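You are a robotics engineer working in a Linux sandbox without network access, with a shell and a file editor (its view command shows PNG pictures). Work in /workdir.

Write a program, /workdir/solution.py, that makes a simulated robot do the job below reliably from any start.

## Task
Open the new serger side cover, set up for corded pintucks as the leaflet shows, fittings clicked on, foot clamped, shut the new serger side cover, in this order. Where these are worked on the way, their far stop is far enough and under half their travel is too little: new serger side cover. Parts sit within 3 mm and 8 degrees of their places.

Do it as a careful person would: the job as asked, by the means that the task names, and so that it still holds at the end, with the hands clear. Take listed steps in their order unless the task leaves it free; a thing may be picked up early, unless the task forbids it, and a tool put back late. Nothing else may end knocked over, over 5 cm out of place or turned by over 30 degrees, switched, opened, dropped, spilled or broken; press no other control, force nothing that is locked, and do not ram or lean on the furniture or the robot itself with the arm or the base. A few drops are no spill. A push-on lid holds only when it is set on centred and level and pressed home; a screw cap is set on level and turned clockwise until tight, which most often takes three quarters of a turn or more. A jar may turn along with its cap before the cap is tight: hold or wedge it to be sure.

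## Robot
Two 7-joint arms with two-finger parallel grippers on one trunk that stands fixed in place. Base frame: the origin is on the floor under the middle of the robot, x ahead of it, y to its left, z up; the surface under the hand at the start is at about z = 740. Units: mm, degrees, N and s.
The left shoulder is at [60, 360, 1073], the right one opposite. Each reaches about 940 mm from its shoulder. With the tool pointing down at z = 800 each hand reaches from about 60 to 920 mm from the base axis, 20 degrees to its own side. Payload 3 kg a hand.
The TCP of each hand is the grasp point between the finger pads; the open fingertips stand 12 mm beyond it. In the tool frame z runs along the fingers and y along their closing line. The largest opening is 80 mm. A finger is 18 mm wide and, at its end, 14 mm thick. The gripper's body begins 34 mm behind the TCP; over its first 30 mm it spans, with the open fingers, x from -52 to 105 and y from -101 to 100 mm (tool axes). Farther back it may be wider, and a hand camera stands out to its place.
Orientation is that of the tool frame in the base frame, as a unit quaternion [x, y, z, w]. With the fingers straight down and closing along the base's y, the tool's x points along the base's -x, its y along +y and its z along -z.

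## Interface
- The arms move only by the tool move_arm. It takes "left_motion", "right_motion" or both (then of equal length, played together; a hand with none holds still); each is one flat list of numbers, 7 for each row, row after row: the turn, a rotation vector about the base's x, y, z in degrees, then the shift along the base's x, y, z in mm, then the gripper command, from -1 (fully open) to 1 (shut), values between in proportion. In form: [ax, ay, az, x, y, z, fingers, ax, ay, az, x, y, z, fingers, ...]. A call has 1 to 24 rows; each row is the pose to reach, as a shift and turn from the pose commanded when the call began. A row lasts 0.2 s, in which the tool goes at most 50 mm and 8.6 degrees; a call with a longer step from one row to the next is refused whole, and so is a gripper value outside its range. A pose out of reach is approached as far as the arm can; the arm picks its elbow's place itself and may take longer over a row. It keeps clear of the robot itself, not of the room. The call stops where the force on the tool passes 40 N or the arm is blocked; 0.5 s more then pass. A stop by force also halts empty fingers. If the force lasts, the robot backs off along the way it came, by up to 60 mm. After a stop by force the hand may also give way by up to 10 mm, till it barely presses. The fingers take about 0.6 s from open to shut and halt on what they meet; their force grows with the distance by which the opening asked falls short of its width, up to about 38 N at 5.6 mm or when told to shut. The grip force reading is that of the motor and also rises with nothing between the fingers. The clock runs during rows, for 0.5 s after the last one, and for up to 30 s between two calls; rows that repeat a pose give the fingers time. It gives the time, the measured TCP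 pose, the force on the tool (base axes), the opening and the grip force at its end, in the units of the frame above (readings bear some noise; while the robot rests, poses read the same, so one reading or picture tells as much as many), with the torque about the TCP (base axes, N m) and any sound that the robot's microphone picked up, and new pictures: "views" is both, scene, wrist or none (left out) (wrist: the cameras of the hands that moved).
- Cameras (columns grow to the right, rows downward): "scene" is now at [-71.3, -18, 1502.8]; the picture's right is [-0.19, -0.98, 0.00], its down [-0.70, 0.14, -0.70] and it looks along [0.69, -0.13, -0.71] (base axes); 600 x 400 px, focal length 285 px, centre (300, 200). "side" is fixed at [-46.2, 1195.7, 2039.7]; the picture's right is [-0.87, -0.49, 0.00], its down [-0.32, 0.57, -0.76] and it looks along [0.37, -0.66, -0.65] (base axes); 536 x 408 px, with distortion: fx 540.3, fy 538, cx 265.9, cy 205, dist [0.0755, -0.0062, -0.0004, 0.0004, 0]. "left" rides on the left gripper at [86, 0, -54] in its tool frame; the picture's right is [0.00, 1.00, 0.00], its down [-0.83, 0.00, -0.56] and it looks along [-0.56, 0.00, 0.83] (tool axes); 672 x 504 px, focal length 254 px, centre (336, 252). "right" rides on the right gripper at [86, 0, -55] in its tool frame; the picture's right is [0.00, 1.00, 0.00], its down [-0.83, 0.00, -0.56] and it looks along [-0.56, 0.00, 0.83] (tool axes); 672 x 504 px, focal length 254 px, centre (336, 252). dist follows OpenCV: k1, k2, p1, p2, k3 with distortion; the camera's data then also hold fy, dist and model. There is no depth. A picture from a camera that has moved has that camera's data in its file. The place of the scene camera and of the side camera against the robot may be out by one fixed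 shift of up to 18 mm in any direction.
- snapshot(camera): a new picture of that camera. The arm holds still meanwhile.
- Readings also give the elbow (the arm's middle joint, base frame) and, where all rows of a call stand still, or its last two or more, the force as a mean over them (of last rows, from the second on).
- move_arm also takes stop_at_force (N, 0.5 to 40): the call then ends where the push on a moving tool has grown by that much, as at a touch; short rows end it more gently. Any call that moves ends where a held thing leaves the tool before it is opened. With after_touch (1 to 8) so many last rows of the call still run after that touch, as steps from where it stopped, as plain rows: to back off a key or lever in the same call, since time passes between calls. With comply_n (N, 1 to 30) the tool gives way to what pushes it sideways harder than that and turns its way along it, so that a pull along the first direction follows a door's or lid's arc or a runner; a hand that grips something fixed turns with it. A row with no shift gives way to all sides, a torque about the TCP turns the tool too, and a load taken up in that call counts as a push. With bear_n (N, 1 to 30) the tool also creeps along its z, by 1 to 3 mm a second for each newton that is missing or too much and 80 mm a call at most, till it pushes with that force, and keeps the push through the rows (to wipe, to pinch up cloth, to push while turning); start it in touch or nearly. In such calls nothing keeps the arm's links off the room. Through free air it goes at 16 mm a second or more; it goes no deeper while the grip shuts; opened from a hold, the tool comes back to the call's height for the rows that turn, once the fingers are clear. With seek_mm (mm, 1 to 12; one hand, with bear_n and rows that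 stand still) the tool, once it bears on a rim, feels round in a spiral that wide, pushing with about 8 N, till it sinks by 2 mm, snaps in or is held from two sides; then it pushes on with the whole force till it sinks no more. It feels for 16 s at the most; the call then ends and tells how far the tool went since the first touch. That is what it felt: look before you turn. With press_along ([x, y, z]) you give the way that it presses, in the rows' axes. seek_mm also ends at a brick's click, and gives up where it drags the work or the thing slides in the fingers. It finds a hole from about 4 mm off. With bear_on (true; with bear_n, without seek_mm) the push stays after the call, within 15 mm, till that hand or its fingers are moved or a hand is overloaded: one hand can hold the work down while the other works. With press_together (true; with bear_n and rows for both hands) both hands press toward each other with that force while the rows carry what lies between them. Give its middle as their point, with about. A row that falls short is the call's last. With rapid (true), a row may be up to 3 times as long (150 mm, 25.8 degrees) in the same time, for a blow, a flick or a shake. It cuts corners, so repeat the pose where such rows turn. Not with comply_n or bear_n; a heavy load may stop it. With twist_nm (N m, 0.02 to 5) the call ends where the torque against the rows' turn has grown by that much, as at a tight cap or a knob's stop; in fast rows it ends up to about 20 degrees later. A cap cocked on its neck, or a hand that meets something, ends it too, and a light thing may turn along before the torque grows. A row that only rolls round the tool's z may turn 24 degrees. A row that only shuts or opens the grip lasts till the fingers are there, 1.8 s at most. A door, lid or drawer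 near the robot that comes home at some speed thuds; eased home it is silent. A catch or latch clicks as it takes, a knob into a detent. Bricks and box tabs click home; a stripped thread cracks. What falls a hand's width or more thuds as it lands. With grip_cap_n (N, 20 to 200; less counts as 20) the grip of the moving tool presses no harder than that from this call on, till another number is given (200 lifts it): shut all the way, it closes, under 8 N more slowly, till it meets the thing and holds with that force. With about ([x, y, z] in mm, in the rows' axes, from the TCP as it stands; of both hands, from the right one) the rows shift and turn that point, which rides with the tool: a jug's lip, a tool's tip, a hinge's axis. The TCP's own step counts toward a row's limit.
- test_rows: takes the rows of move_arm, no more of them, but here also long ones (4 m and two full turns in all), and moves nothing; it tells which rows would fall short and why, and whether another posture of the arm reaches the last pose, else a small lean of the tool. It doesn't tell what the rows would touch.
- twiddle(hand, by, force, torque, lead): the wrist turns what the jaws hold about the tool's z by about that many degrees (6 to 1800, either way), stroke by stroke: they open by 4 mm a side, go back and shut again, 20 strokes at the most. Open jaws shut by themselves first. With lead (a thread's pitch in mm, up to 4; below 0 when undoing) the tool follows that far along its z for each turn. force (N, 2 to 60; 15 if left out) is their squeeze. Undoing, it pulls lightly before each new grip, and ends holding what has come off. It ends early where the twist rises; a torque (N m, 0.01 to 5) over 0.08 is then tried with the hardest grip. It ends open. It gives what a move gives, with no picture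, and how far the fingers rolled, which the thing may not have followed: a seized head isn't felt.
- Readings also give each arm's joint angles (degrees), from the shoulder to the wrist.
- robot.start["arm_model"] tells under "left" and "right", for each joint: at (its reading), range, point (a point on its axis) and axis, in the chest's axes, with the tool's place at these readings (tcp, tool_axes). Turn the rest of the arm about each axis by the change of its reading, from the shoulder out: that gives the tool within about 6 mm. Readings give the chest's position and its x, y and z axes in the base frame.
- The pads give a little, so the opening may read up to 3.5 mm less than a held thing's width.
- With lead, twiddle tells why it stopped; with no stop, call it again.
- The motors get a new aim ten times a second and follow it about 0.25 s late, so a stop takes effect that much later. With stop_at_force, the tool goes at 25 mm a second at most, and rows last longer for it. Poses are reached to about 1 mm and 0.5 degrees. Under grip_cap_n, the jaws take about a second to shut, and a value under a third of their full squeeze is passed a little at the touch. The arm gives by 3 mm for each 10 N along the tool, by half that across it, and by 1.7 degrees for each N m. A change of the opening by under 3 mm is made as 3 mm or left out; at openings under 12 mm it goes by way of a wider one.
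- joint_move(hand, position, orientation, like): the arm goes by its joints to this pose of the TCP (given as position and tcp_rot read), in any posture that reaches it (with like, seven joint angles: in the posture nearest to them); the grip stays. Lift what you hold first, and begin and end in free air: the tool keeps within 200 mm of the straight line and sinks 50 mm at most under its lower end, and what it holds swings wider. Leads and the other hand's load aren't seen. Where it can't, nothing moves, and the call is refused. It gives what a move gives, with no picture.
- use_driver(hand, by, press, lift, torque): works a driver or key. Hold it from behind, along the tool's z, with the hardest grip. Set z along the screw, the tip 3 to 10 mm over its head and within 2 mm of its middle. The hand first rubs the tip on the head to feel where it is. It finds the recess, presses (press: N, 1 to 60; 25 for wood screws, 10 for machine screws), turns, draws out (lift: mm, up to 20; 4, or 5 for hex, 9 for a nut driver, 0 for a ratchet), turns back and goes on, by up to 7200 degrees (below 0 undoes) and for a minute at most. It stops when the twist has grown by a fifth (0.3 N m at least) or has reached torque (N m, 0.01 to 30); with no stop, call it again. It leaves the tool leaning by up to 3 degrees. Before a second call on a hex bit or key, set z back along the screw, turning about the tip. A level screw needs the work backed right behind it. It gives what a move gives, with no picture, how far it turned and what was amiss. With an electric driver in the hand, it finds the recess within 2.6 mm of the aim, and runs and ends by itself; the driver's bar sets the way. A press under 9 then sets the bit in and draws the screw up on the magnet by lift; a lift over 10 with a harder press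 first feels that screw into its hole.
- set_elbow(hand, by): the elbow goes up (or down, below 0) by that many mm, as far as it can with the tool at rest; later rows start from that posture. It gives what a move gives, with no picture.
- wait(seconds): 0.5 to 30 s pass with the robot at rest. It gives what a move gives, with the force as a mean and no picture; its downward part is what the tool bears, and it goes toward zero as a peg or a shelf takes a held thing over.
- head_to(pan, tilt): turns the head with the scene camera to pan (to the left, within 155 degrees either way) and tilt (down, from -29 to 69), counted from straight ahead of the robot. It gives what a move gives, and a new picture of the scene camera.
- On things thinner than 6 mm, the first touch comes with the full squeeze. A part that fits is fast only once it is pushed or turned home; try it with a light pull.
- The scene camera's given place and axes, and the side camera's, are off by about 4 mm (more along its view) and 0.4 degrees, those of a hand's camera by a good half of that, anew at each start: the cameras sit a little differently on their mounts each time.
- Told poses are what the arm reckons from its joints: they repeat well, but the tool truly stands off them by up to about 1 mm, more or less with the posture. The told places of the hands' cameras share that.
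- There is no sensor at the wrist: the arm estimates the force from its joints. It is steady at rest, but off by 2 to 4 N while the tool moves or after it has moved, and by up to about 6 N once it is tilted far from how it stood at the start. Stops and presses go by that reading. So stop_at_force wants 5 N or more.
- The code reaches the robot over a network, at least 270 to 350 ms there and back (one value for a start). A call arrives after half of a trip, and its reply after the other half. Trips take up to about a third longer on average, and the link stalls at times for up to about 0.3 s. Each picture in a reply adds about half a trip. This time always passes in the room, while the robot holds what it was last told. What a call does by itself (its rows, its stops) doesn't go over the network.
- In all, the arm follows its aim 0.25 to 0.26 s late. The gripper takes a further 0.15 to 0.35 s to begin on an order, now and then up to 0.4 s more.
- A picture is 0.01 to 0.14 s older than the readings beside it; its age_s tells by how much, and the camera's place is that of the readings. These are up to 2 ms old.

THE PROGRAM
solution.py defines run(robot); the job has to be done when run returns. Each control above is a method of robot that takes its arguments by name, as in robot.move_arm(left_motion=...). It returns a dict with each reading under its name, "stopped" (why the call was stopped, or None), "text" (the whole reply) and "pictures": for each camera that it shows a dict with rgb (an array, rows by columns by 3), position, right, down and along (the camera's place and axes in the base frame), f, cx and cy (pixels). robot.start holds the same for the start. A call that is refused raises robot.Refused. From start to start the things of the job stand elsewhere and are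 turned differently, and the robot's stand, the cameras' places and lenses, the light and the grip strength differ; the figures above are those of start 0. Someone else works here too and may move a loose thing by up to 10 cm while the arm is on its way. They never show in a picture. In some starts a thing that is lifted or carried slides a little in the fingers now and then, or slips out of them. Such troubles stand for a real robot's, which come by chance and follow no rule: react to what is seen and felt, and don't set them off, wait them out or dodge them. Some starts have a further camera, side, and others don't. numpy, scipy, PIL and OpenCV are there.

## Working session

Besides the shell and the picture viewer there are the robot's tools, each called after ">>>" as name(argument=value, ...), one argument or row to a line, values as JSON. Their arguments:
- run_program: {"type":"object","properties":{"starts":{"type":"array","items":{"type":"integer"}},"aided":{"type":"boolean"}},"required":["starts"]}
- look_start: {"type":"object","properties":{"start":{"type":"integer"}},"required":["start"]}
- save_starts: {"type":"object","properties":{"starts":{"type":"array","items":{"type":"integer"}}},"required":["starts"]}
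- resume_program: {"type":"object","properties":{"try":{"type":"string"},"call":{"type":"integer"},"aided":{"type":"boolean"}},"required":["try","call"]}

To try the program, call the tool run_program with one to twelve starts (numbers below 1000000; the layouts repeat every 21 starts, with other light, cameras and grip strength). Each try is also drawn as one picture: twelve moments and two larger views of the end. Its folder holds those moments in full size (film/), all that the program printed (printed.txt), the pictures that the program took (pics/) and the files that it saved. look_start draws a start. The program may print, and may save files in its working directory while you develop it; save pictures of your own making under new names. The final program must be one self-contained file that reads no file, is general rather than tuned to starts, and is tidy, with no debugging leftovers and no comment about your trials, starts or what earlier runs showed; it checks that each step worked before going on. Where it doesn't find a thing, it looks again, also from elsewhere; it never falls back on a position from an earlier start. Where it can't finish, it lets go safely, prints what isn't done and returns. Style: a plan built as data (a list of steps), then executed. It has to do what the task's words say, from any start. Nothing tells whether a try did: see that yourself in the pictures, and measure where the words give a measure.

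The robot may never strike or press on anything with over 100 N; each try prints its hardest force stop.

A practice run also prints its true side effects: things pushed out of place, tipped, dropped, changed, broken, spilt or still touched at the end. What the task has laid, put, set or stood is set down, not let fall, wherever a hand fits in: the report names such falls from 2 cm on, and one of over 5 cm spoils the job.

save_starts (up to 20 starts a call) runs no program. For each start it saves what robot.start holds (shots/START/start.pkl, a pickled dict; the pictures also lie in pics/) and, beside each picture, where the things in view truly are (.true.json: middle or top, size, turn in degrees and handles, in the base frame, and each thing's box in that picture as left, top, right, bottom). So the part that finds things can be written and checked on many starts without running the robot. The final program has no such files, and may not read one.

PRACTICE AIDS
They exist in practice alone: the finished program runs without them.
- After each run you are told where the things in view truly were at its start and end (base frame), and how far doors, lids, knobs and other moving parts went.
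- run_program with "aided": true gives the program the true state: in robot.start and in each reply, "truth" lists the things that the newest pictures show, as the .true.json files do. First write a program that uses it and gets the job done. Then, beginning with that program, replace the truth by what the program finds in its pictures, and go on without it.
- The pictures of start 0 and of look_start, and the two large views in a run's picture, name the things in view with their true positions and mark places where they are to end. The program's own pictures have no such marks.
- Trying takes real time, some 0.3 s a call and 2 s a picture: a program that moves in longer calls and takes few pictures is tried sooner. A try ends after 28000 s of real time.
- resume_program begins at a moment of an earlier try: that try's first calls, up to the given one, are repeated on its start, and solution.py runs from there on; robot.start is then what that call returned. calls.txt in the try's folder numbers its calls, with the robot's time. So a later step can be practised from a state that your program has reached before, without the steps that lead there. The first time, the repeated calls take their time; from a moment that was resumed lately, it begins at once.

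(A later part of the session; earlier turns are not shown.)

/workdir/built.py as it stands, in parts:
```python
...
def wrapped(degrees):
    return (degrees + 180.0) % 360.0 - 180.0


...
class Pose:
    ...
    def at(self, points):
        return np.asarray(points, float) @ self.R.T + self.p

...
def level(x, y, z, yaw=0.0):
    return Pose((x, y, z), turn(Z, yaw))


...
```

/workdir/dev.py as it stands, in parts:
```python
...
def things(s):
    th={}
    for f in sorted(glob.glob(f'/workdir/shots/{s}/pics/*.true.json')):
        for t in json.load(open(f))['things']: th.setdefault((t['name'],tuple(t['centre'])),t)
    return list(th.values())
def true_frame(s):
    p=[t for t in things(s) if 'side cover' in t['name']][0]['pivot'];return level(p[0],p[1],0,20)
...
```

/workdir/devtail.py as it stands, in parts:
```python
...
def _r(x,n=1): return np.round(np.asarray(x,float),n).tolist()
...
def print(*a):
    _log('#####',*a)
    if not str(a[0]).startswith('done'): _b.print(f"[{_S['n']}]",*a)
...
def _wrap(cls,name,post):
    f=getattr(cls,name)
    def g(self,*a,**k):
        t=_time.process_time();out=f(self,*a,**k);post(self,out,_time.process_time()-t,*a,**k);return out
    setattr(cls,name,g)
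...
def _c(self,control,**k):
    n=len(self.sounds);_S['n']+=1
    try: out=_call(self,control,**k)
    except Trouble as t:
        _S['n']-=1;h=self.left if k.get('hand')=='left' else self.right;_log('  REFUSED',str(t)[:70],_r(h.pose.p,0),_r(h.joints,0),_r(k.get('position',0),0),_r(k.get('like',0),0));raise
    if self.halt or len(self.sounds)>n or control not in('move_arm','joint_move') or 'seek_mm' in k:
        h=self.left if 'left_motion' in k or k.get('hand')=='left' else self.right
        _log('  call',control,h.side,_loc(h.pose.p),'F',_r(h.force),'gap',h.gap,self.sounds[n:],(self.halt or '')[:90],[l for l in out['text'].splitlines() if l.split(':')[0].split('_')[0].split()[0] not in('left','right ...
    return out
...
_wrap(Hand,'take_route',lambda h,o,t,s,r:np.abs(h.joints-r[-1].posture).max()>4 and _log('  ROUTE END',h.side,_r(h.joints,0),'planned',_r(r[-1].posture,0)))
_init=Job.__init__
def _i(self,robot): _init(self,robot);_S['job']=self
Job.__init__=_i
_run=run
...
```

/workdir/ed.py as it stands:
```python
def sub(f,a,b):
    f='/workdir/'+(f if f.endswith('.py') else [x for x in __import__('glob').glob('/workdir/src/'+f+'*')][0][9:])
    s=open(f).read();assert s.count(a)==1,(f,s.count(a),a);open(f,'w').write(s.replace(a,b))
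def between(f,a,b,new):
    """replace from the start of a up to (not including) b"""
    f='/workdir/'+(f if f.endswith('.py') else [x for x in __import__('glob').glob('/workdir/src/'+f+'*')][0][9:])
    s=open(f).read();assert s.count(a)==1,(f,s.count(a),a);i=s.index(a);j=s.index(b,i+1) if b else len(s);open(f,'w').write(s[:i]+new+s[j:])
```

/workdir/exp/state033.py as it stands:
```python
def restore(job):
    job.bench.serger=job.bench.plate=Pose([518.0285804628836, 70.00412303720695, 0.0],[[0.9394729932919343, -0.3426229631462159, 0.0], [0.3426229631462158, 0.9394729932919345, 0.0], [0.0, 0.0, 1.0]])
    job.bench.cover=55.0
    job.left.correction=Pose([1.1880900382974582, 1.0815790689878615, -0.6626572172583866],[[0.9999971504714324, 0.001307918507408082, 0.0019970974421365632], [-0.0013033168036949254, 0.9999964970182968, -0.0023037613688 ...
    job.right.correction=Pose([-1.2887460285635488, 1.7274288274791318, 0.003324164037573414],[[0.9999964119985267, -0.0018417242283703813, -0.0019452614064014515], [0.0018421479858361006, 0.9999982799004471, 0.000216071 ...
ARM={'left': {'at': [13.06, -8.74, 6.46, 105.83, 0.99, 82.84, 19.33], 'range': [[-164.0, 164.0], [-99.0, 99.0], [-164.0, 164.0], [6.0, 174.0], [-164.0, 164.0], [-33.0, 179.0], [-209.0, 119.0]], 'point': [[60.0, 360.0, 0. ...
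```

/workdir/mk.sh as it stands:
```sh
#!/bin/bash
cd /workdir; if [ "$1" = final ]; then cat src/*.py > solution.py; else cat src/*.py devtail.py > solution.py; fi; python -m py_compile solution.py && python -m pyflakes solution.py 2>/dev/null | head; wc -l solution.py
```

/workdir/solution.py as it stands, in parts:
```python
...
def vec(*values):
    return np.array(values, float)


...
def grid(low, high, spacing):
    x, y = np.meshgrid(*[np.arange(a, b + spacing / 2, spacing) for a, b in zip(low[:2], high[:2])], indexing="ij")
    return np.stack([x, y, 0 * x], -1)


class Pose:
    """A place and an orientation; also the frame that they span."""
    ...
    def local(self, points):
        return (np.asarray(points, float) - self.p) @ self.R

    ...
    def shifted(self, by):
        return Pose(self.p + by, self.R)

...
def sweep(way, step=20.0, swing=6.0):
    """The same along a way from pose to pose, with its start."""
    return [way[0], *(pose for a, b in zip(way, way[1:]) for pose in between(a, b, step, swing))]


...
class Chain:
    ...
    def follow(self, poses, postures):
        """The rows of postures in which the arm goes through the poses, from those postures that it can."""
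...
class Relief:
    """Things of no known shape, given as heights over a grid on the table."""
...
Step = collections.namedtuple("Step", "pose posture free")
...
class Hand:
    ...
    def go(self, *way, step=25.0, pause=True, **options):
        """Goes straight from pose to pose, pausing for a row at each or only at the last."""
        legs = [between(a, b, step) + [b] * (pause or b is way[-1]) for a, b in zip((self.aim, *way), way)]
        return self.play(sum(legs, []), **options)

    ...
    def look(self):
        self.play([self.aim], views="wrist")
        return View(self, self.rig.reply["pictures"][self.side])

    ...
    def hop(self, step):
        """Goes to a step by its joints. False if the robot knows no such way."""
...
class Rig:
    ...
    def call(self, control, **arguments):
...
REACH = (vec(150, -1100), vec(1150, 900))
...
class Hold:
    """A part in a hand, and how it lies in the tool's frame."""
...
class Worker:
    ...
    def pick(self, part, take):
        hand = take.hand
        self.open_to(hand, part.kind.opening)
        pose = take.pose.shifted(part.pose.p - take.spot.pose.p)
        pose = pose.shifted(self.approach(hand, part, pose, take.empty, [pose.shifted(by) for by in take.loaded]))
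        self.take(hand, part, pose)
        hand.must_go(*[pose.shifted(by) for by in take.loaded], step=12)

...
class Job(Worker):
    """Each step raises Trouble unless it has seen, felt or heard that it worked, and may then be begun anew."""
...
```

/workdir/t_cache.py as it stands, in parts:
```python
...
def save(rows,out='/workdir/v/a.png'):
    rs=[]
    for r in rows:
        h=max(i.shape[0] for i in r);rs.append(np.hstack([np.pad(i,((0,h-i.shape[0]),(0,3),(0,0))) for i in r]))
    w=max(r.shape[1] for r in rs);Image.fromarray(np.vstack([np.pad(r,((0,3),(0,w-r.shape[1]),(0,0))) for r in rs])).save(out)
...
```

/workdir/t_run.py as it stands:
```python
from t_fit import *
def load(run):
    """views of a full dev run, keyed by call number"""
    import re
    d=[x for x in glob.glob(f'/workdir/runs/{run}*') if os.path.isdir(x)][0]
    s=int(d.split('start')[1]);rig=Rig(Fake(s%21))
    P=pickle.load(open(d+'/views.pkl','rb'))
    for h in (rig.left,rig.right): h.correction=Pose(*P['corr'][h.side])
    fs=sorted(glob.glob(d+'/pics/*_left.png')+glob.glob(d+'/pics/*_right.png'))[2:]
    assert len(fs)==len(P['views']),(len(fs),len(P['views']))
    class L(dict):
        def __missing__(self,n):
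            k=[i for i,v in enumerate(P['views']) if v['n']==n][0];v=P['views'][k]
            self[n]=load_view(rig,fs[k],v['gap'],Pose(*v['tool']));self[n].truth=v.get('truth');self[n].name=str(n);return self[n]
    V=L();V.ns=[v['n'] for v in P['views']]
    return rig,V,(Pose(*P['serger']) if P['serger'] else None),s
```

View /workdir/runs/035_start1/film.png

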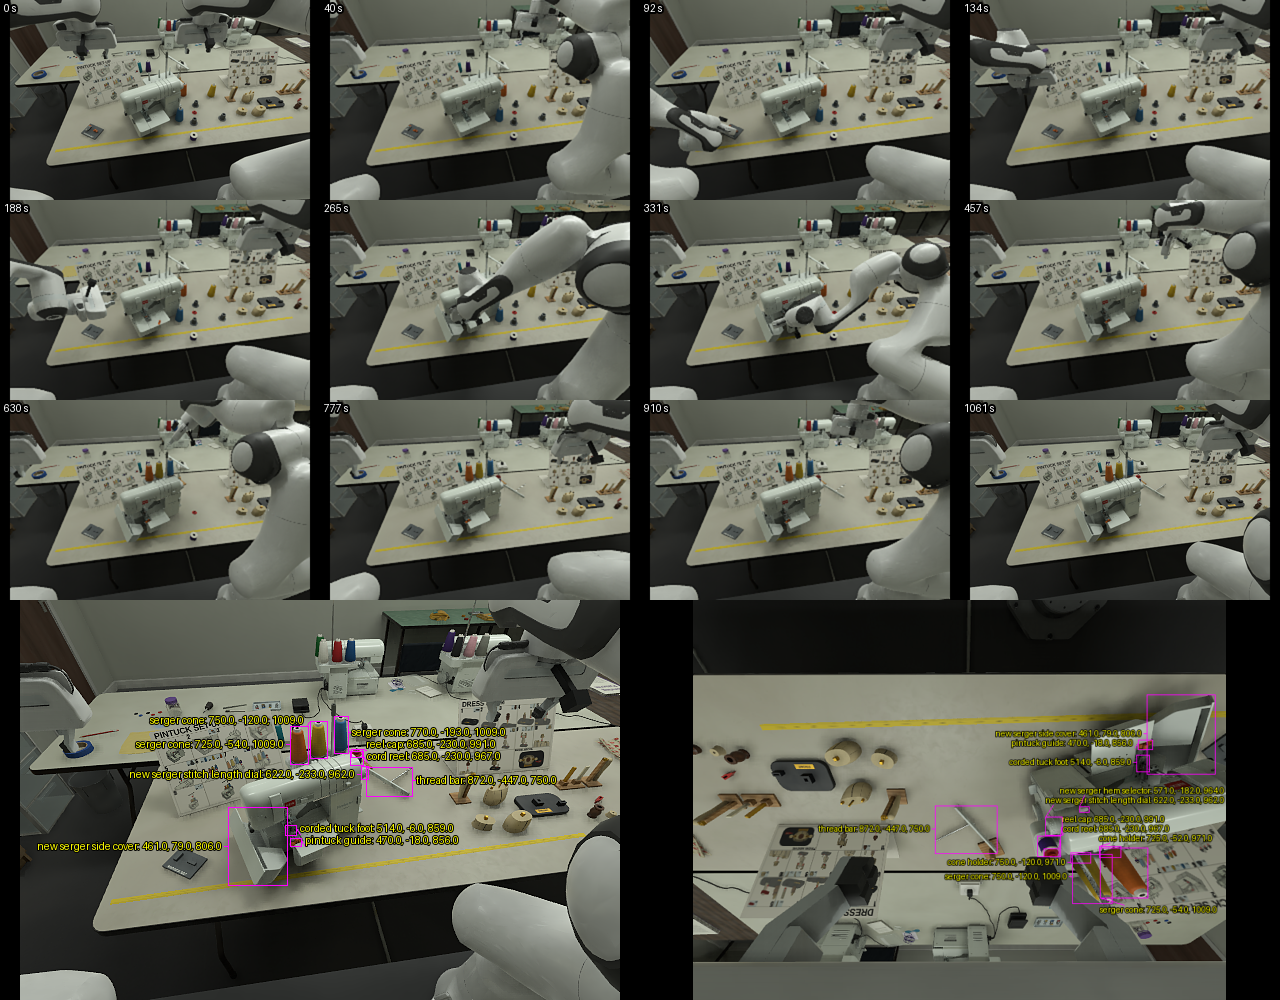

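```bash
cd /workdir; cut -c1-220 exp/state033.py; cut -c1-200 exp/g1.py | head -30; grep -n "SLID" runs/*/log.txt | cut -c1-160; cat dev.py | cut -c1-200; sed -n 1,40p t_fit.py | cut -c1-220
```

```text
def restore(job):
    job.bench.serger=job.bench.plate=Pose([518.0285804628836, 70.00412303720695, 0.0],[[0.9394729932919343, -0.3426229631462159, 0.0], [0.3426229631462158, 0.9394729932919345, 0.0], [0.0, 0.0, 1.0]])
    job.bench.cover=55.0
    job.left.correction=Pose([1.1880900382974582, 1.0815790689878615, -0.6626572172583866],[[0.9999971504714324, 0.001307918507408082, 0.0019970974421365632], [-0.0013033168036949254, 0.9999964970182968, -0.0023037613688
    job.right.correction=Pose([-1.2887460285635488, 1.7274288274791318, 0.003324164037573414],[[0.9999964119985267, -0.0018417242283703813, -0.0019452614064014515], [0.0018421479858361006, 0.9999982799004471, 0.000216071
ARM={'left': {'at': [13.06, -8.74, 6.46, 105.83, 0.99, 82.84, 19.33], 'range': [[-164.0, 164.0], [-99.0, 99.0], [-164.0, 164.0], [6.0, 174.0], [-164.0, 164.0], [-33.0, 179.0], [-209.0, 119.0]], 'point': [[60.0, 360.0, 0.
def run(robot):
    if 'arm_model' not in robot.start: robot.start['arm_model']=ARM
    job=Job(robot);restore(job);hand=job.left;guide=job.parts['guide'];F=job.bench.serger
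    guide.pose=F@level(-60.5,260.1,740,-99.3)
    for name,lift,cap in (('full',0.3,200),('cap20',0.3,20),('full hi',1.0,200),('cap20 hi',1.0,20)):
        job.inspect(guide)
        pose=job.tube_grasp(guide.pose,6.4);job.open_to(hand,14);job.travel(hand,pose.shifted(25*Z),[pose])
        hand.go_exactly(pose.shifted(11*Z),step=8);hand.must_go(pose.shifted(3*Z),step=4);hand.touch(pose.shifted(-4*Z),0.7,5)
        h=6.4+hand.pose.p[2]-pose.p[2];g=job.tube_grasp(guide.pose,h+lift);hand.go(g)
        z0=hand.pose.p[2]-pose.p[2]+6.4
        hand.opening=0;hand.play([hand.aim]*6,grip_cap_n=cap)
        print(name,'touch',round(h,1),'at',round(z0,1),'gap',hand.gap,'F',hand.force,job.rig.reply['left_grip_force'],job.rig.halt)
        hand.go(g.shifted(12*Z),step=6);hand.look();gaps=[]
        for k in range(4):
            for d in (vec(30,20,6),vec(0,0,0)):
                p=g.shifted(12*Z+d);q=hand.chain.follow(sweep([hand.pose,p]),hand.joints)[0,-1]
                job.rig.call('joint_move',hand='left',position=p.p.tolist(),like=q.tolist(),orientation=Rotation.from_matrix(p.R).as_quat().tolist());hand.aim=p
            job.rig.call('wait',seconds=4);hand.look();gaps.append(hand.gap)
            if hand.gap<3: break
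        print('  gaps',gaps,'n',_S['n'])
        if hand.gap>3: hand.touch(g.shifted(-3*Z),2);print('  down',round(hand.pose.p[2]-g.p[2],1))
        hand.grip(20);hand.go(g.shifted(30*Z))
import sys,glob,pickle,json
sys.path.insert(0,'/workdir')
def source(): return ''.join(open(f).read() for f in sorted(glob.glob('/workdir/src/*.py')))
import os
if open('/workdir/built.py').read()!=source():
    open(f'/workdir/built.{os.getpid()}','w').write(source());os.replace(f'/workdir/built.{os.getpid()}','/workdir/built.py')
from built import *
class Fake:
    class Refused(Exception):pass
    def __init__(s,n): s.start=pickle.load(open(f'/workdir/shots/{n}/start.pkl','rb'))
def things(s):
    th={}
    for f in sorted(glob.glob(f'/workdir/shots/{s}/pics/*.true.json')):
        for t in json.load(open(f))['things']: th.setdefault((t['name'],tuple(t['centre'])),t)
    return list(th.values())
def true_frame(s):
    p=[t for t in things(s) if 'side cover' in t['name']][0]['pivot'];return level(p[0],p[1],0,20)
import os
from PIL import Image
def picture(png):
    c=json.load(open(png[:-4]+'.json'));c['rgb']=np.array(Image.open(png).convert('RGB'));return c
def load_view(rig,png,gap=80,tool=None):
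    h=rig.left if png.endswith('left.png') else rig.right
    c=picture(png);h.gap=gap
    cam=Pose(c['position'],Rotation.from_matrix(np.array([c[n] for n in ('right','down','along')]).T).as_matrix())
    h.pose=tool or cam@HAND_CAMERA.inverse()
    v=View(h,c);v.name=os.path.basename(png)[:-4];return v
def survey_views(run,n=12):
    s=int(run.split('start')[1]);rig=Rig(Fake(s%21))
    fs=sorted(glob.glob(f'/workdir/runs/{run}/pics/*_left.png')+glob.glob(f'/workdir/runs/{run}/pics/*_right.png'))[:n]
    P=pickle.load(open(f'/workdir/runs/{run}/poses.pkl','rb'))
    return rig,[load_view(rig,f,p[3],Pose(p[1],p[2])) for f,p in zip(fs[2:],P)],s%21
def show(c): return np.round(np.r_[c.p,rotation_vector(c.R)],2)
def tilt_of(R): return math.degrees(math.atan2(-R[2, 0], -R[2, 2]))
Hand.azimuth=lambda self,R: self.middle + wrapped(heading(R[:, 1]) - 90.0 - self.middle)
from t_cache import *
SHAPES={'holder':HOLDER.shape,'reel':REEL.shape,'cap':CAP.shape,'foot':FOOT.shape,'guide':GUIDE.shape,'stand':STAND.shape,**{c:cone_kind(c).shape for c in ('orange','yellow','blue')}}
def overlay(v,shape,pose,half=40,s=4,gain=1.0,found=True):
    c=v.project(pose.at(np.vstack([p for _,p in shape.pieces] or [shape.edges.reshape(-1,3)]))).mean(0).round().astype(int)
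    M=np.array([[s,0,-(c[0]-half)*s],[0,s,-(c[1]-half)*s]],float)
    im=cv2.warpAffine(np.uint8(np.clip(v.raw/v.white*220*gain,0,255)),M,(2*half*s,2*half*s),flags=cv2.INTER_CUBIC)
    for col,spots,n in shape.outline(v,pose):
        px=v.project(pose.at(spots))
        if not len(px): continue
        off,clear=edges_near(v,col,px,n,2)
        for p,o,k in zip(px,off,clear):
            q=M@np.r_[p,1];cv2.circle(im,tuple(int(round(x)) for x in q),1 if s>3 else 0,(0,255,0) if k and abs(o)<1.2 else (255,0,255),-1)
    cv2.putText(im,getattr(v,'name',''),(2,10),0,0.35,(255,255,0))
    return im
KIND={'cone holder':'holder','cord reel':'reel','reel cap':'cap','corded tuck foot':'foot','pintuck guide':'guide'}
def truth(s,vs=None):
    out=[]
    for t in things(s):
        if t['name'] in KIND: out.append((KIND[t['name']],level(*t['centre'][:2],t['foot_top_z'][0],t['yaw'])))
        if t['name']=='thread bar':
            B=level(*t['centre'][:2],740,t['yaw']+180);out.append(('stand',Pose(B.at((-40,-6.5,0)),B.R)))
        if t['name']=='serger cone':
            p=level(*t['centre'][:2],740)
            k=max(('orange','yellow','blue'),key=lambda c:sum(v.tinted(c,p.at((0,0,50))) for v in vs)) if vs else 'cone'
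            out.append((k,p))
    return out
if __name__=='__main__':
    import time
    for run in RUNS:
        rig,vs,s=cached(run);line=[]
        for k,p in sorted(truth(s,vs),key=lambda t:t[0]):
            o=k in('foot','guide','stand')
            q,sh=fit(vs,SHAPES[k],p.shifted(vec(3,-3,0)),(10,10,0,0,0,10*o))
            d=q.p-p.p;line.append(f"{k[:3]}({d[0]:.1f},{d[1]:.1f}{f',{wrapped(q.yaw-p.yaw):.0f}' if o else ''}){support(sh)*100:.0f}")
        print(s,' '.join(line))
```

```bash
cd /workdir; python - <<'E'
from ed import *
sub('devtail.py',"_S['n']-=1;h=","h=")
sub('devtail.py',"_wrap(Job,'see_foot'","_wrap(Job,'see_foot'") if 0 else None
sub('devtail.py',"""_init=Job.__init__
def _i(self,robot): _init(self,robot);_S['job']=self
""","""import zlib as _z, base64 as _b64
_RESUME=None
def _flat(x):
    if isinstance(x,Pose): return ('POSE',x.p.tolist(),x.R.tolist())
    if isinstance(x,Part): return ('PART',x.name)
    if isinstance(x,Hand): return ('HAND',x.side)
    if isinstance(x,dict): return {k:_flat(v) for k,v in x.items()}
    if type(x) in (list,tuple): return type(x)(_flat(v) for v in x)
    return x
def _unflat(x,j):
    if type(x) is tuple and x and type(x[0]) is str and x[0] in('POSE','PART','HAND'): return Pose(*x[1:]) if x[0]=='POSE' else j.parts[x[1]] if x[0]=='PART' else getattr(j,x[1])
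    if isinstance(x,dict): return {k:_unflat(v,j) for k,v in x.items()}
    if type(x) in (list,tuple): return type(x)(_unflat(v,j) for v in x)
    return x
_rel=Relief.__init__
def _ri(s,cells,heights): _rel(s,cells,heights);s.heights=heights
Relief.__init__=_ri
def _save(j,title):
    b=j.bench;pick=lambda o,*no:_flat({k:v for k,v in vars(o).items() if k not in no})
    st=dict(n=_S['n'],title=title,bench=pick(b,'parts','clutter','bare'),bare=None if b.bare is None else np.uint8(np.minimum(b.bare,255)),heights=b.clutter and np.int16(b.clutter[0].heights),
            parts={k:pick(p,'kind') for k,p in j.parts.items()},hands={h.side:_flat(dict(correction=h.correction,opening=h.opening,aim=h.aim,load=h.load)) for h in (j.left,j.right)},
            hold=j.hold and pick(j.hold,'leave'),model={k:j.rig.robot.start.get(k) for k in('arm_model','chest position','chest axes')})
    open(f"state_{_S['n']}.b64",'w').write(_b64.b64encode(_z.compress(_pickle.dumps(st))).decode())
def _restore(j,st):
    vars(j.bench).update(_unflat(st['bench'],j));j.bench.bare=None if st['bare'] is None else st['bare']*1.0
    if len(st['heights']): j.bench.clutter=[Relief(grid(*REACH,10),st['heights']*1.0)]
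    for k,v in st['parts'].items(): vars(j.parts[k]).update(_unflat(v,j))
    for k,v in st['hands'].items(): vars(getattr(j,k)).update(_unflat(v,j))
    if st['hold']: j.hold=Hold.__new__(Hold);vars(j.hold).update(_unflat(st['hold'],j))
    _S['n']=st['n']
_co=carry_out
def carry_out(job,title,*a):
    if _RESUME and not _S.get('on') and title!=_RESUME['title']: return True
    _S['on']=True;_S['title']=title;_save(job,title);return _co(job,title,*a)
_rec=Job.recover
def _rc(j,*a): _save(j,_S.get('title'));return _rec(j,*a)
Job.recover=_rc
_init=Job.__init__
def _i(self,robot):
    if _RESUME: robot.start.update({k:v for k,v in _RESUME['model'].items() if k not in robot.start})
    _init(self,robot);_S['job']=self
    if _RESUME: _restore(self,_RESUME)
""")
E
cat > rs.sh <<'E'
#!/bin/bash
# rs.sh RUN_startS N [exp.py] : solution.py that resumes the program's state at call N
cd /workdir; (cat src/*.py devtail.py; echo "_RESUME=_pickle.loads(_z.decompress(_b64.b64decode('$(cat runs/$1/state_$2.b64)')))"; [ -n "$3" ] && cat $3) > solution.py; python -m py_compile solution.py && python -m pyflakes solution.py 2>/dev/null | head -5; wc -c solution.py
E
chmod +x rs.sh; ./mk.sh
cat > /tmp/t.py <<'E'
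import sys;sys.path.insert(0,'/workdir')
from t_run import *
rig,V,F,s=load('035_start1')
ims=[V[n].raw for n in (349,353)]
Image.fromarray(np.hstack(ims)).save('/workdir/v/a.png')
E
OMP_NUM_THREADS=1 python /tmp/t.py
```

```text
2114 solution.py
```

View /workdir/v/a.png

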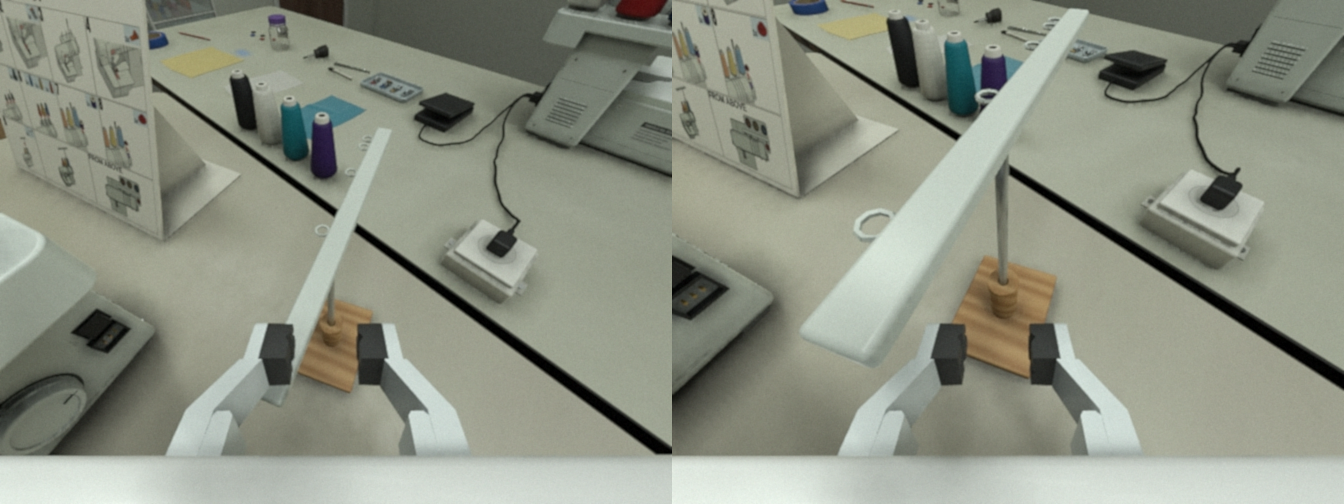

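```bash
cd /workdir; cat > exp/b1.py <<'E'
def run(robot):
    if 'arm_model' not in robot.start: robot.start['arm_model']=ARM
    job=Job(robot);restore(job);h=job.right;h.opening=0
    def rep(t):
        r=job.rig.reply;tr=[x for x in (r.get('truth') or []) if x['name']=='thread bar']
        _b.print(t,r['time'],_r(h.pose.p),'gap',h.gap,'F',_r(h.force),'M',r['right_moment'],r['right_grip_force'],tr and (_r(h.pose.local(tr[0]['centre'])),tr[0].get('yaw')),job.rig.halt)
    h.look();rep('start')
    for k in range(3):
        job.rig.call('wait',seconds=5);h.look();rep('wait')
    p0=h.aim
    for k in range(3):
        h.go(p0.shifted(vec(-40,0,120)));h.look();rep('rows up')
        h.go(p0);h.look();rep('rows down')
    for k in range(3):
        for p in (p0.shifted(vec(-50,0,165)),p0.shifted(20*Z)):
            q=h.chain.follow(sweep([h.pose,p]),h.joints)[0,-1]
            try: h.hop(Step(p,q,True))
            except Trouble: rep('lost');return
            h.look();rep('joint')
E
cat src/*.py devtail.py exp/state033.py exp/b1.py > solution.py; sed -n 353,358p runs/035_start1/calls.txt
```

```text
353 731.7 s move_arm
354 736.0 s move_arm
355 737.7 s move_arm
356 740.2 s move_arm
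357 743.0 s joint_move
358 744.9 s move_arm
```

>>> resume_program(
  try="035_start1",
  call=356,
  aided=true,
)

```text
start 1: the program ran to its end; ended at 802 s after 31 calls; force stops 0; side effects: none; picture: runs/036_start1/film.png
truly, at the start (base frame, mm): new serger side cover middle [479.0, 31.0, 809.0], turned to -0.0 degrees (shut 0.0, open 55.0); corded tuck foot middle [540.0, 351.0, 764.0], turned -122.0 degrees; cone holder middle [505.0, -313.0, 762.0], turned -121.0 degrees; serger cone middle [785.0, -312.0, 796.0], turned -88.0 degrees; cone holder middle [658.0, -373.0, 762.0], turned -93.0 degrees; serger cone middle [746.0, -524.0, 796.0], turned -126.0 degrees; cone holder middle [514.0, -512.0, 762.0], turned -77.0 degrees; serger cone middle [545.0, -224.0, 796.0], turned -102.0 degrees; cord reel middle [395.0, -276.0, 758.0], turned -111.0 degrees; pintuck guide middle [517.0, 305.0, 763.0], turned -122.0 degrees; reel cap middle [590.0, -345.0, 746.0], turned -56.0 degrees; thread bar middle [972.0, -294.0, 840.0], turned -154.0 degrees; new serger hem selector middle [571.0, -182.0, 964.0], slid to -0.0 (shut 0.0, open 14.0); new serger stitch length dial middle [622.0, -233.0, 962.0], turned to 90.0 degrees (shut 0.0, open 180.0); new serger presser foot lever middle [491.0, 98.0, 912.0], turned to 0.0 degrees (shut 0.0, open 50.0); new serger speed slider middle [526.0, -50.0, 959.0], slid to 0.0 (shut 0.0, open 20.0)
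truly, at the end (base frame, mm): new serger side cover middle [461.0, 79.0, 806.0], turned to 55.0 degrees (shut 0.0, open 55.0); corded tuck foot middle [514.0, -6.0, 859.0], turned -70.0 degrees; cone holder middle [725.0, -52.0, 971.0], turned -117.0 degrees; serger cone middle [725.0, -54.0, 1009.0], turned -139.0 degrees; cone holder middle [772.0, -194.0, 971.0], turned -123.0 degrees; serger cone middle [750.0, -120.0, 1009.0], turned -116.0 degrees; cone holder middle [750.0, -120.0, 971.0], turned 147.0 degrees; serger cone middle [770.0, -193.0, 1009.0], turned -77.0 degrees; cord reel middle [685.0, -230.0, 967.0], turned -171.0 degrees; pintuck guide middle [470.0, -18.0, 856.0], turned -71.0 degrees; reel cap middle [685.0, -230.0, 991.0], turned -25.0 degrees; thread bar middle [831.0, -253.0, 750.0], turned 132.0 degrees; mast rest middle [939.0, -317.0, 771.0], turned -64.0 degrees; new serger power switch middle [772.0, -169.0, 831.0], turned to -12.0 degrees (shut -12.0, open 12.0); big serger plug middle [1180.0, -400.0, 783.0], turned 90.0 degrees; new serger stitch length dial middle [622.0, -233.0, 962.0], turned to 90.0 degrees (shut 0.0, open 180.0)
truly, parts that move: new serger side cover turns from 0 (shut) to 55 (open) degrees: -0 at the start, -0 to 55 on the way, 55 at the end; new serger hem selector slides from 0 (shut) to 14 (open) mm: -0 at the start, -0 to -0 on the way, -0 at the end; new serger stitch length dial turns from 0 (shut) to 180 (open) degrees: 90 at the start, 90 to 90 on the way, 90 at the end; new serger presser foot lever turns from 0 (shut) to 50 (open) degrees: 0 at the start, 0 to 50 on the way, 50 at the end; new serger speed slider slides from 0 (shut) to 20 (open) mm: 0 at the start, 0 to 0 on the way, 0 at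 the end; new serger threading door turns from 0 (shut) to 85 (open) degrees: -0 at the start, -0 to -0 on the way, -0 at the end; new serger needle bar slides from 0 (shut) to 14 (open) mm: -0 at the start, -0 to -0 on the way, -0 at the end; new serger presser bar slides from 0 (shut) to 7 (open) mm: 0 at the start, 0 to 6.6 on the way, 6.6 at the end
start 741.3 [936.5, -318.8, 922.8] gap 5.0 F [2.6, -0.1, -1.5] M [0.1, -0.26, -0.3] 40.0 ([6.1, 9.0, 43.1], -156.0) None
wait 748.5 [936.5, -318.8, 922.9] gap 5.0 F [2.6, -0.1, -1.4] M [0.1, -0.28, -0.33] 40.1 ([6.1, 9.0, 43.1], -156.0) None
wait 755.6 [936.5, -318.8, 922.8] gap 5.0 F [2.4, -0.2, -1.4] M [0.09, -0.27, -0.33] 40.6 ([6.1, 9.0, 43.1], -156.0) None
wait 762.7 [936.5, -318.8, 922.9] gap 5.0 F [2.3, -0.3, -1.5] M [0.11, -0.27, -0.31] 40.4 ([5.8, 9.7, 42.5], -156.0) None
rows up 766.1 [896.8, -318.3, 1042.5] gap 0.0 F [4.4, 0.1, 0.8] M [-0.08, 0.04, -0.13] 30.6 ([-274.4, -95.2, 98.9], 132.0) None
rows down 769.7 [936.5, -318.3, 922.8] gap 0.0 F [2.4, -2.0, -2.1] M [0.27, -0.26, 0.0] 30.8 ([-171.3, -122.0, 32.2], 132.0) None
rows up 773.2 [896.7, -319.0, 1042.8] gap 0.0 F [3.2, 0.4, 0.2] M [0.07, 0.02, -0.28] 31.4 ([-274.6, -95.0, 100.0], 132.0) None
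rows down 776.7 [936.2, -319.1, 923.1] gap 0.0 F [1.6, 1.6, 0.1] M [0.05, -0.17, -0.37] 30.7 ([-171.3, -122.3, 33.0], 132.0) None
rows up 780.2 [896.8, -318.5, 1042.9] gap 0.0 F [1.0, -0.1, -1.6] M [0.19, -0.31, -0.23] 30.6 ([-274.8, -94.7, 99.6], 132.0) None
rows down 783.6 [936.4, -319.2, 923.2] gap 0.0 F [3.7, -0.8, -0.1] M [0.13, -0.14, -0.07] 30.6 ([-171.4, -122.5, 33.0], 132.0) None
joint 786.6 [886.5, -318.6, 1087.8] gap 0.0 F [4.0, -1.5, -0.7] M [0.2, -0.04, 0.15] 30.5 ([-314.6, -87.8, 121.8], 132.0) None
joint 789.6 [936.5, -318.6, 943.0] gap 0.0 F [1.3, -0.3, 0.0] M [-0.06, -0.21, -0.25] 30.4 ([-190.2, -122.3, 39.3], 132.0) None
joint 792.5 [886.3, -318.3, 1087.6] gap 0.0 F [5.2, -0.8, -0.4] M [0.12, -0.05, -0.02] 30.7 ([-314.4, -88.2, 121.2], 132.0) None
joint 795.6 [936.5, -318.6, 942.9] gap 0.0 F [2.7, -0.3, -1.9] M [0.22, -0.12, -0.08] 30.5 ([-190.1, -122.3, 39.2], 132.0) None
joint 798.7 [886.3, -318.7, 1088.2] gap 0.0 F [3.4, -1.1, -1.0] M [0.31, -0.17, -0.26] 30.4 ([-314.7, -88.2, 122.2], 132.0) None
joint 801.6 [936.0, -318.4, 942.7] gap 0.0 F [2.3, -1.6, 0.4] M [0.13, -0.19, 0.06] 31.0 ([-189.7, -122.2, 38.9], 132.0) None
```

```bash
cd /workdir; cat > exp/b1.py <<'E'
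def run(robot):
    if 'arm_model' not in robot.start: robot.start['arm_model']=ARM
    job=Job(robot);restore(job);h=job.right;h.opening=0
    def rep(t):
        r=job.rig.reply;tr=[x for x in (r.get('truth') or []) if x['name']=='thread bar']
        _b.print(t,r['time'],_r(h.pose.p,0),'gap',h.gap,r['right_grip_force'],tr and (_r(h.pose.local(tr[0]['centre'])),tr[0].get('yaw')),job.rig.halt)
    h.look();rep('start')
    for k in range(14):
        h.go(h.aim.shifted(vec(-4,0,12)),step=2);h.look();rep('slow')
        if h.gap<2: break
E
cat src/*.py devtail.py exp/state033.py exp/b1.py > solution.py
```

```text
(no output)
```

>>> resume_program(
  try="035_start1",
  call=356,
  aided=true,
)

```text
start 1: the program ran to its end; ended at 760 s after 11 calls; force stops 0; side effects: none; picture: runs/037_start1/film.png
truly, at the start (base frame, mm): new serger side cover middle [479.0, 31.0, 809.0], turned to -0.0 degrees (shut 0.0, open 55.0); corded tuck foot middle [540.0, 351.0, 764.0], turned -122.0 degrees; cone holder middle [505.0, -313.0, 762.0], turned -121.0 degrees; serger cone middle [785.0, -312.0, 796.0], turned -88.0 degrees; cone holder middle [658.0, -373.0, 762.0], turned -93.0 degrees; serger cone middle [746.0, -524.0, 796.0], turned -126.0 degrees; cone holder middle [514.0, -512.0, 762.0], turned -77.0 degrees; serger cone middle [545.0, -224.0, 796.0], turned -102.0 degrees; cord reel middle [395.0, -276.0, 758.0], turned -111.0 degrees; pintuck guide middle [517.0, 305.0, 763.0], turned -122.0 degrees; reel cap middle [590.0, -345.0, 746.0], turned -56.0 degrees; thread bar middle [972.0, -294.0, 840.0], turned -154.0 degrees; new serger hem selector middle [571.0, -182.0, 964.0], slid to -0.0 (shut 0.0, open 14.0);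 new serger stitch length dial middle [622.0, -233.0, 962.0], turned to 90.0 degrees (shut 0.0, open 180.0); new serger presser foot lever middle [491.0, 98.0, 912.0], turned to 0.0 degrees (shut 0.0, open 50.0); new serger speed slider middle [526.0, -50.0, 959.0], slid to 0.0 (shut 0.0, open 20.0)
truly, at the end (base frame, mm): new serger side cover middle [461.0, 79.0, 806.0], turned to 55.0 degrees (shut 0.0, open 55.0); corded tuck foot middle [514.0, -6.0, 859.0], turned -70.0 degrees; cone holder middle [725.0, -52.0, 971.0], turned -117.0 degrees; serger cone middle [725.0, -54.0, 1009.0], turned -139.0 degrees; serger cone middle [750.0, -120.0, 1009.0], turned -116.0 degrees; cone holder middle [750.0, -120.0, 971.0], turned 147.0 degrees; serger cone middle [770.0, -193.0, 1009.0], turned -77.0 degrees; cord reel middle [685.0, -230.0, 967.0], turned -171.0 degrees; pintuck guide middle [470.0, -18.0, 856.0], turned -71.0 degrees; reel cap middle [685.0, -230.0, 991.0], turned -25.0 degrees; thread bar middle [879.0, -153.0, 751.0], turned -172.0 degrees; mast rest middle [937.0, -320.0, 771.0], turned -62.0 degrees; new serger power switch middle [772.0, -169.0, 831.0], turned to -12.0 degrees (shut -12.0, open 12.0); new serger handwheel middle [703.0, -200.0, 804.0], turned to 0.0 degrees (shut 0.0, open 360.0); new serger stitch length dial middle [622.0, -233.0, 962.0], turned to 90.0 degrees (shut 0.0, open 180.0); big serger plug middle [1180.0, -400.0, 783.0], turned 90.0 degrees
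truly, parts that move: new serger side cover turns from 0 (shut) to 55 (open) degrees: -0 at the start, -0 to 55 on the way, 55 at the end; new serger hem selector slides from 0 (shut) to 14 (open) mm: -0 at the start, -0 to -0 on the way, -0 at the end; new serger stitch length dial turns from 0 (shut) to 180 (open) degrees: 90 at the start, 90 to 90 on the way, 90 at the end; new serger presser foot lever turns from 0 (shut) to 50 (open) degrees: 0 at the start, 0 to 0 on the way, 0 at the end; new serger speed slider slides from 0 (shut) to 20 (open) mm: 0 at the start, 0 to 0 on the way, 0 at the end; new serger differential feed lever turns from -15 (shut) to 38 (open) degrees: -0 at the start, -0 to -0 on the way, -0 at the end; new serger power switch turns from -12 (shut) to 12 (open) degrees: -12 at the start, -12 to -12 on the way, -12 at the end; new serger handwheel turns from 0 (shut) to 360 (open) degrees: 0 at the start, 0 to 0 on the way, 0 at the end
start 741.3 [936.0, -319.0, 923.0] gap 5.0 40.0 ([6.1, 9.0, 43.1], -156.0) None
slow 745.0 [933.0, -318.0, 935.0] gap 5.0 40.1 ([6.0, 9.1, 42.8], -156.0) None
slow 748.7 [928.0, -319.0, 946.0] gap 5.0 40.4 ([6.4, 8.9, 43.1], -156.0) None
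slow 752.4 [924.0, -318.0, 959.0] gap 5.0 40.1 ([5.9, 9.3, 43.1], -156.0) None
slow 756.2 [921.0, -319.0, 970.0] gap 5.0 39.5 ([6.3, 9.0, 42.8], -156.0) None
slow 759.6 [917.0, -319.0, 982.0] gap 0.0 31.0 ([-185.5, -145.1, 164.1], -172.0) None
```

```bash
cd /workdir; cat t_choose.py | cut -c1-240; cat t_bench.py | cut -c1-200 | head -30
python - <<'E'
from dev import *
for s in range(21):
    F=true_frame(s);t=[t for t in things(s) if t['name']=='thread bar']
    if t: B=level(*t[0]['centre'][:2],740,t[0]['yaw']+180);print(s,F.p[:2],np.round(B.at((-40,-6.5,0))[:2]),round(wrapped(B.yaw)),end=' | ')
E
```

```text
from t_fit import *
import time,built
def bench_of(s):
    b=Bench();b.serger=true_frame(s);n={'holder':0,'cone':0}
    f=f'v/bench_{s}.pkl'
    if os.path.exists(f): o=pickle.load(open(f,'rb'));b.clutter,b.bare=o.clutter,o.bare;T=[(k,p.pose) for k,p in o.parts.items() if 'cone' in k]
    else:
        b.bare=np.full(grid(*REACH,10).shape[:2],100.);b.bare[:int((b.serger.p[0]-165-REACH[0][0])/10)+3]=0;T=None
    for k,p in truth(s):
        if k=='holder': n[k]+=1;k=f'holder {n[k]}'
        if k=='cone': n[k]+=1;k=('orange','yellow','blue')[n[k]-1]+' cone'
        b.parts[k].pose=p
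        if k=='stand': b.parts['bar'].pose=p.shifted(10*Z)
    for k,p in T or []: b.parts[k].pose=p
    return b
H=('holder 1','holder 2','holder 3')
JOBS=[(H,1,DECK),(H,0,DECK),(H,2,DECK),(('yellow cone',),1,DECK+4),(('orange cone',),0,DECK+4),(('blue cone',),2,DECK+4),(('reel',),3,DECK),(('cap',),3,DECK+36),(('bar',),None,None)]
if __name__=='__main__':
  for s in map(int,sys.argv[1:]):
    rig=Rig(Fake(s));b=bench_of(s);b.cover=55;line=[];t0=time.time()
    for names,pin,h in JOBS:
      for rep in range(5):
        parts=[b.parts[n] for n in names if b.parts[n].loose]
        tgt=b.seat(pin,h) if h else Spot(b.serger@level(*MAST,MAST_TOP-35),('mast',),47)
        try: part,legs=Chooser(b,(rig.right,rig.left)).next_move(parts,tgt)
        except Trouble as t: line.append(f'!!{names[0][:3]}{pin}');part=parts[0];legs=[]
        if legs: line.append(f"{'ASIDE-'*(part not in parts)}{part.name[:3]}{pin if h else ''}:"+'+'.join(f"{a.hand.side[0].upper()}{tilt_of(a.pose.R):.0f}({a.score:.0f}{'s'*(len(a.loaded)>1)},{c.score:.0f}){'^%d'%c.spot.short if c.spot.sho
        if part in parts: part.pose,part.loose=tgt.pose,False;break
        part.pose=legs[-1][1].spot.pose
    print(s,' '.join(line),f'{time.time()-t0:.0f}s',flush=True)
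from t_fit import *
import time,built
ims=[]
for run in (RUNS if len(sys.argv)<2 else [r for r in RUNS if r.split('start')[1] in sys.argv[1:]]):
    rig,vs,s=cached(run);T=truth(s,vs);F=true_frame(s);t0=time.time()
    b=Bench();miss=b.find_all(vs);t1=time.time()
    line=[]
    for n,p in b.parts.items():
        if p.pose is None: continue
        k='stand' if n=='bar' else n.split()[0];t=min((q for kk,q in T if kk==k),key=lambda q:np.linalg.norm(q.p-p.pose.p))
        sc=support(fit(vs,p.kind.shape,p.pose,(0,)*6,reaches=(1.5,))[1])
        line.append(f"{n[:3]} {np.linalg.norm((t.p-p.pose.p)[:2]):.1f}"+('' if p.kind.is_round else f"/{wrapped(t.yaw-p.pose.yaw):.0f}")+f" {sc*100:.0f}")
    b.map_clutter(vs,matches(vs))
    print(s,miss,np.round(F.local(b.serger.p)[:2],1),round(b.serger.yaw,2),', '.join(line),f'{t1-t0:.0f}s {time.time()-t1:.0f}s',flush=True)
    pickle.dump(b,open(f'v/bench_{s}.pkl','wb'))
0 [518.  70.] [ 790. -288.] 3 | 1 [518.  70.] [ 939. -317.] 26 | 2 [568. 120.] [ 894. -379.] 26 | 3 [468. 120.] [ 810. -286.] 32 | 4 [468.  20.] [ 879. -318.] 5 | 5 [468. 120.] [ 748. -388.] -29 | 6 [518. -30.] [ 810. -482.] -15 | 7 [518.  70.] [ 814. -288.] -4 | 8 [468. 120.] [ 901. -275.] 26 | 9 [518. 170.] [ 864. -200.] 9 | 10 [468.  20.] [ 848. -399.] -26 | 11 [518.  70.] [ 880. -316.] 0 | 12 [468.  20.] [ 765. -345.] 21 | 13 [618. 170.] [ 914. -347.] 21 | 14 [518. 170.] [ 888. -226.] 3 | 15 [518. 170.] [ 930. -193.] -30 | 16 [468. 120.] [ 880. -230.] 27 | 17 [618. -30.] [ 933. -465.] -8 | 18 [518. 170.] [ 864. -256.] 0 | 19 [418. -30.] [ 715. -399.] 18 | 20 [518.  70.] [ 938. -328.] -2 | 
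```

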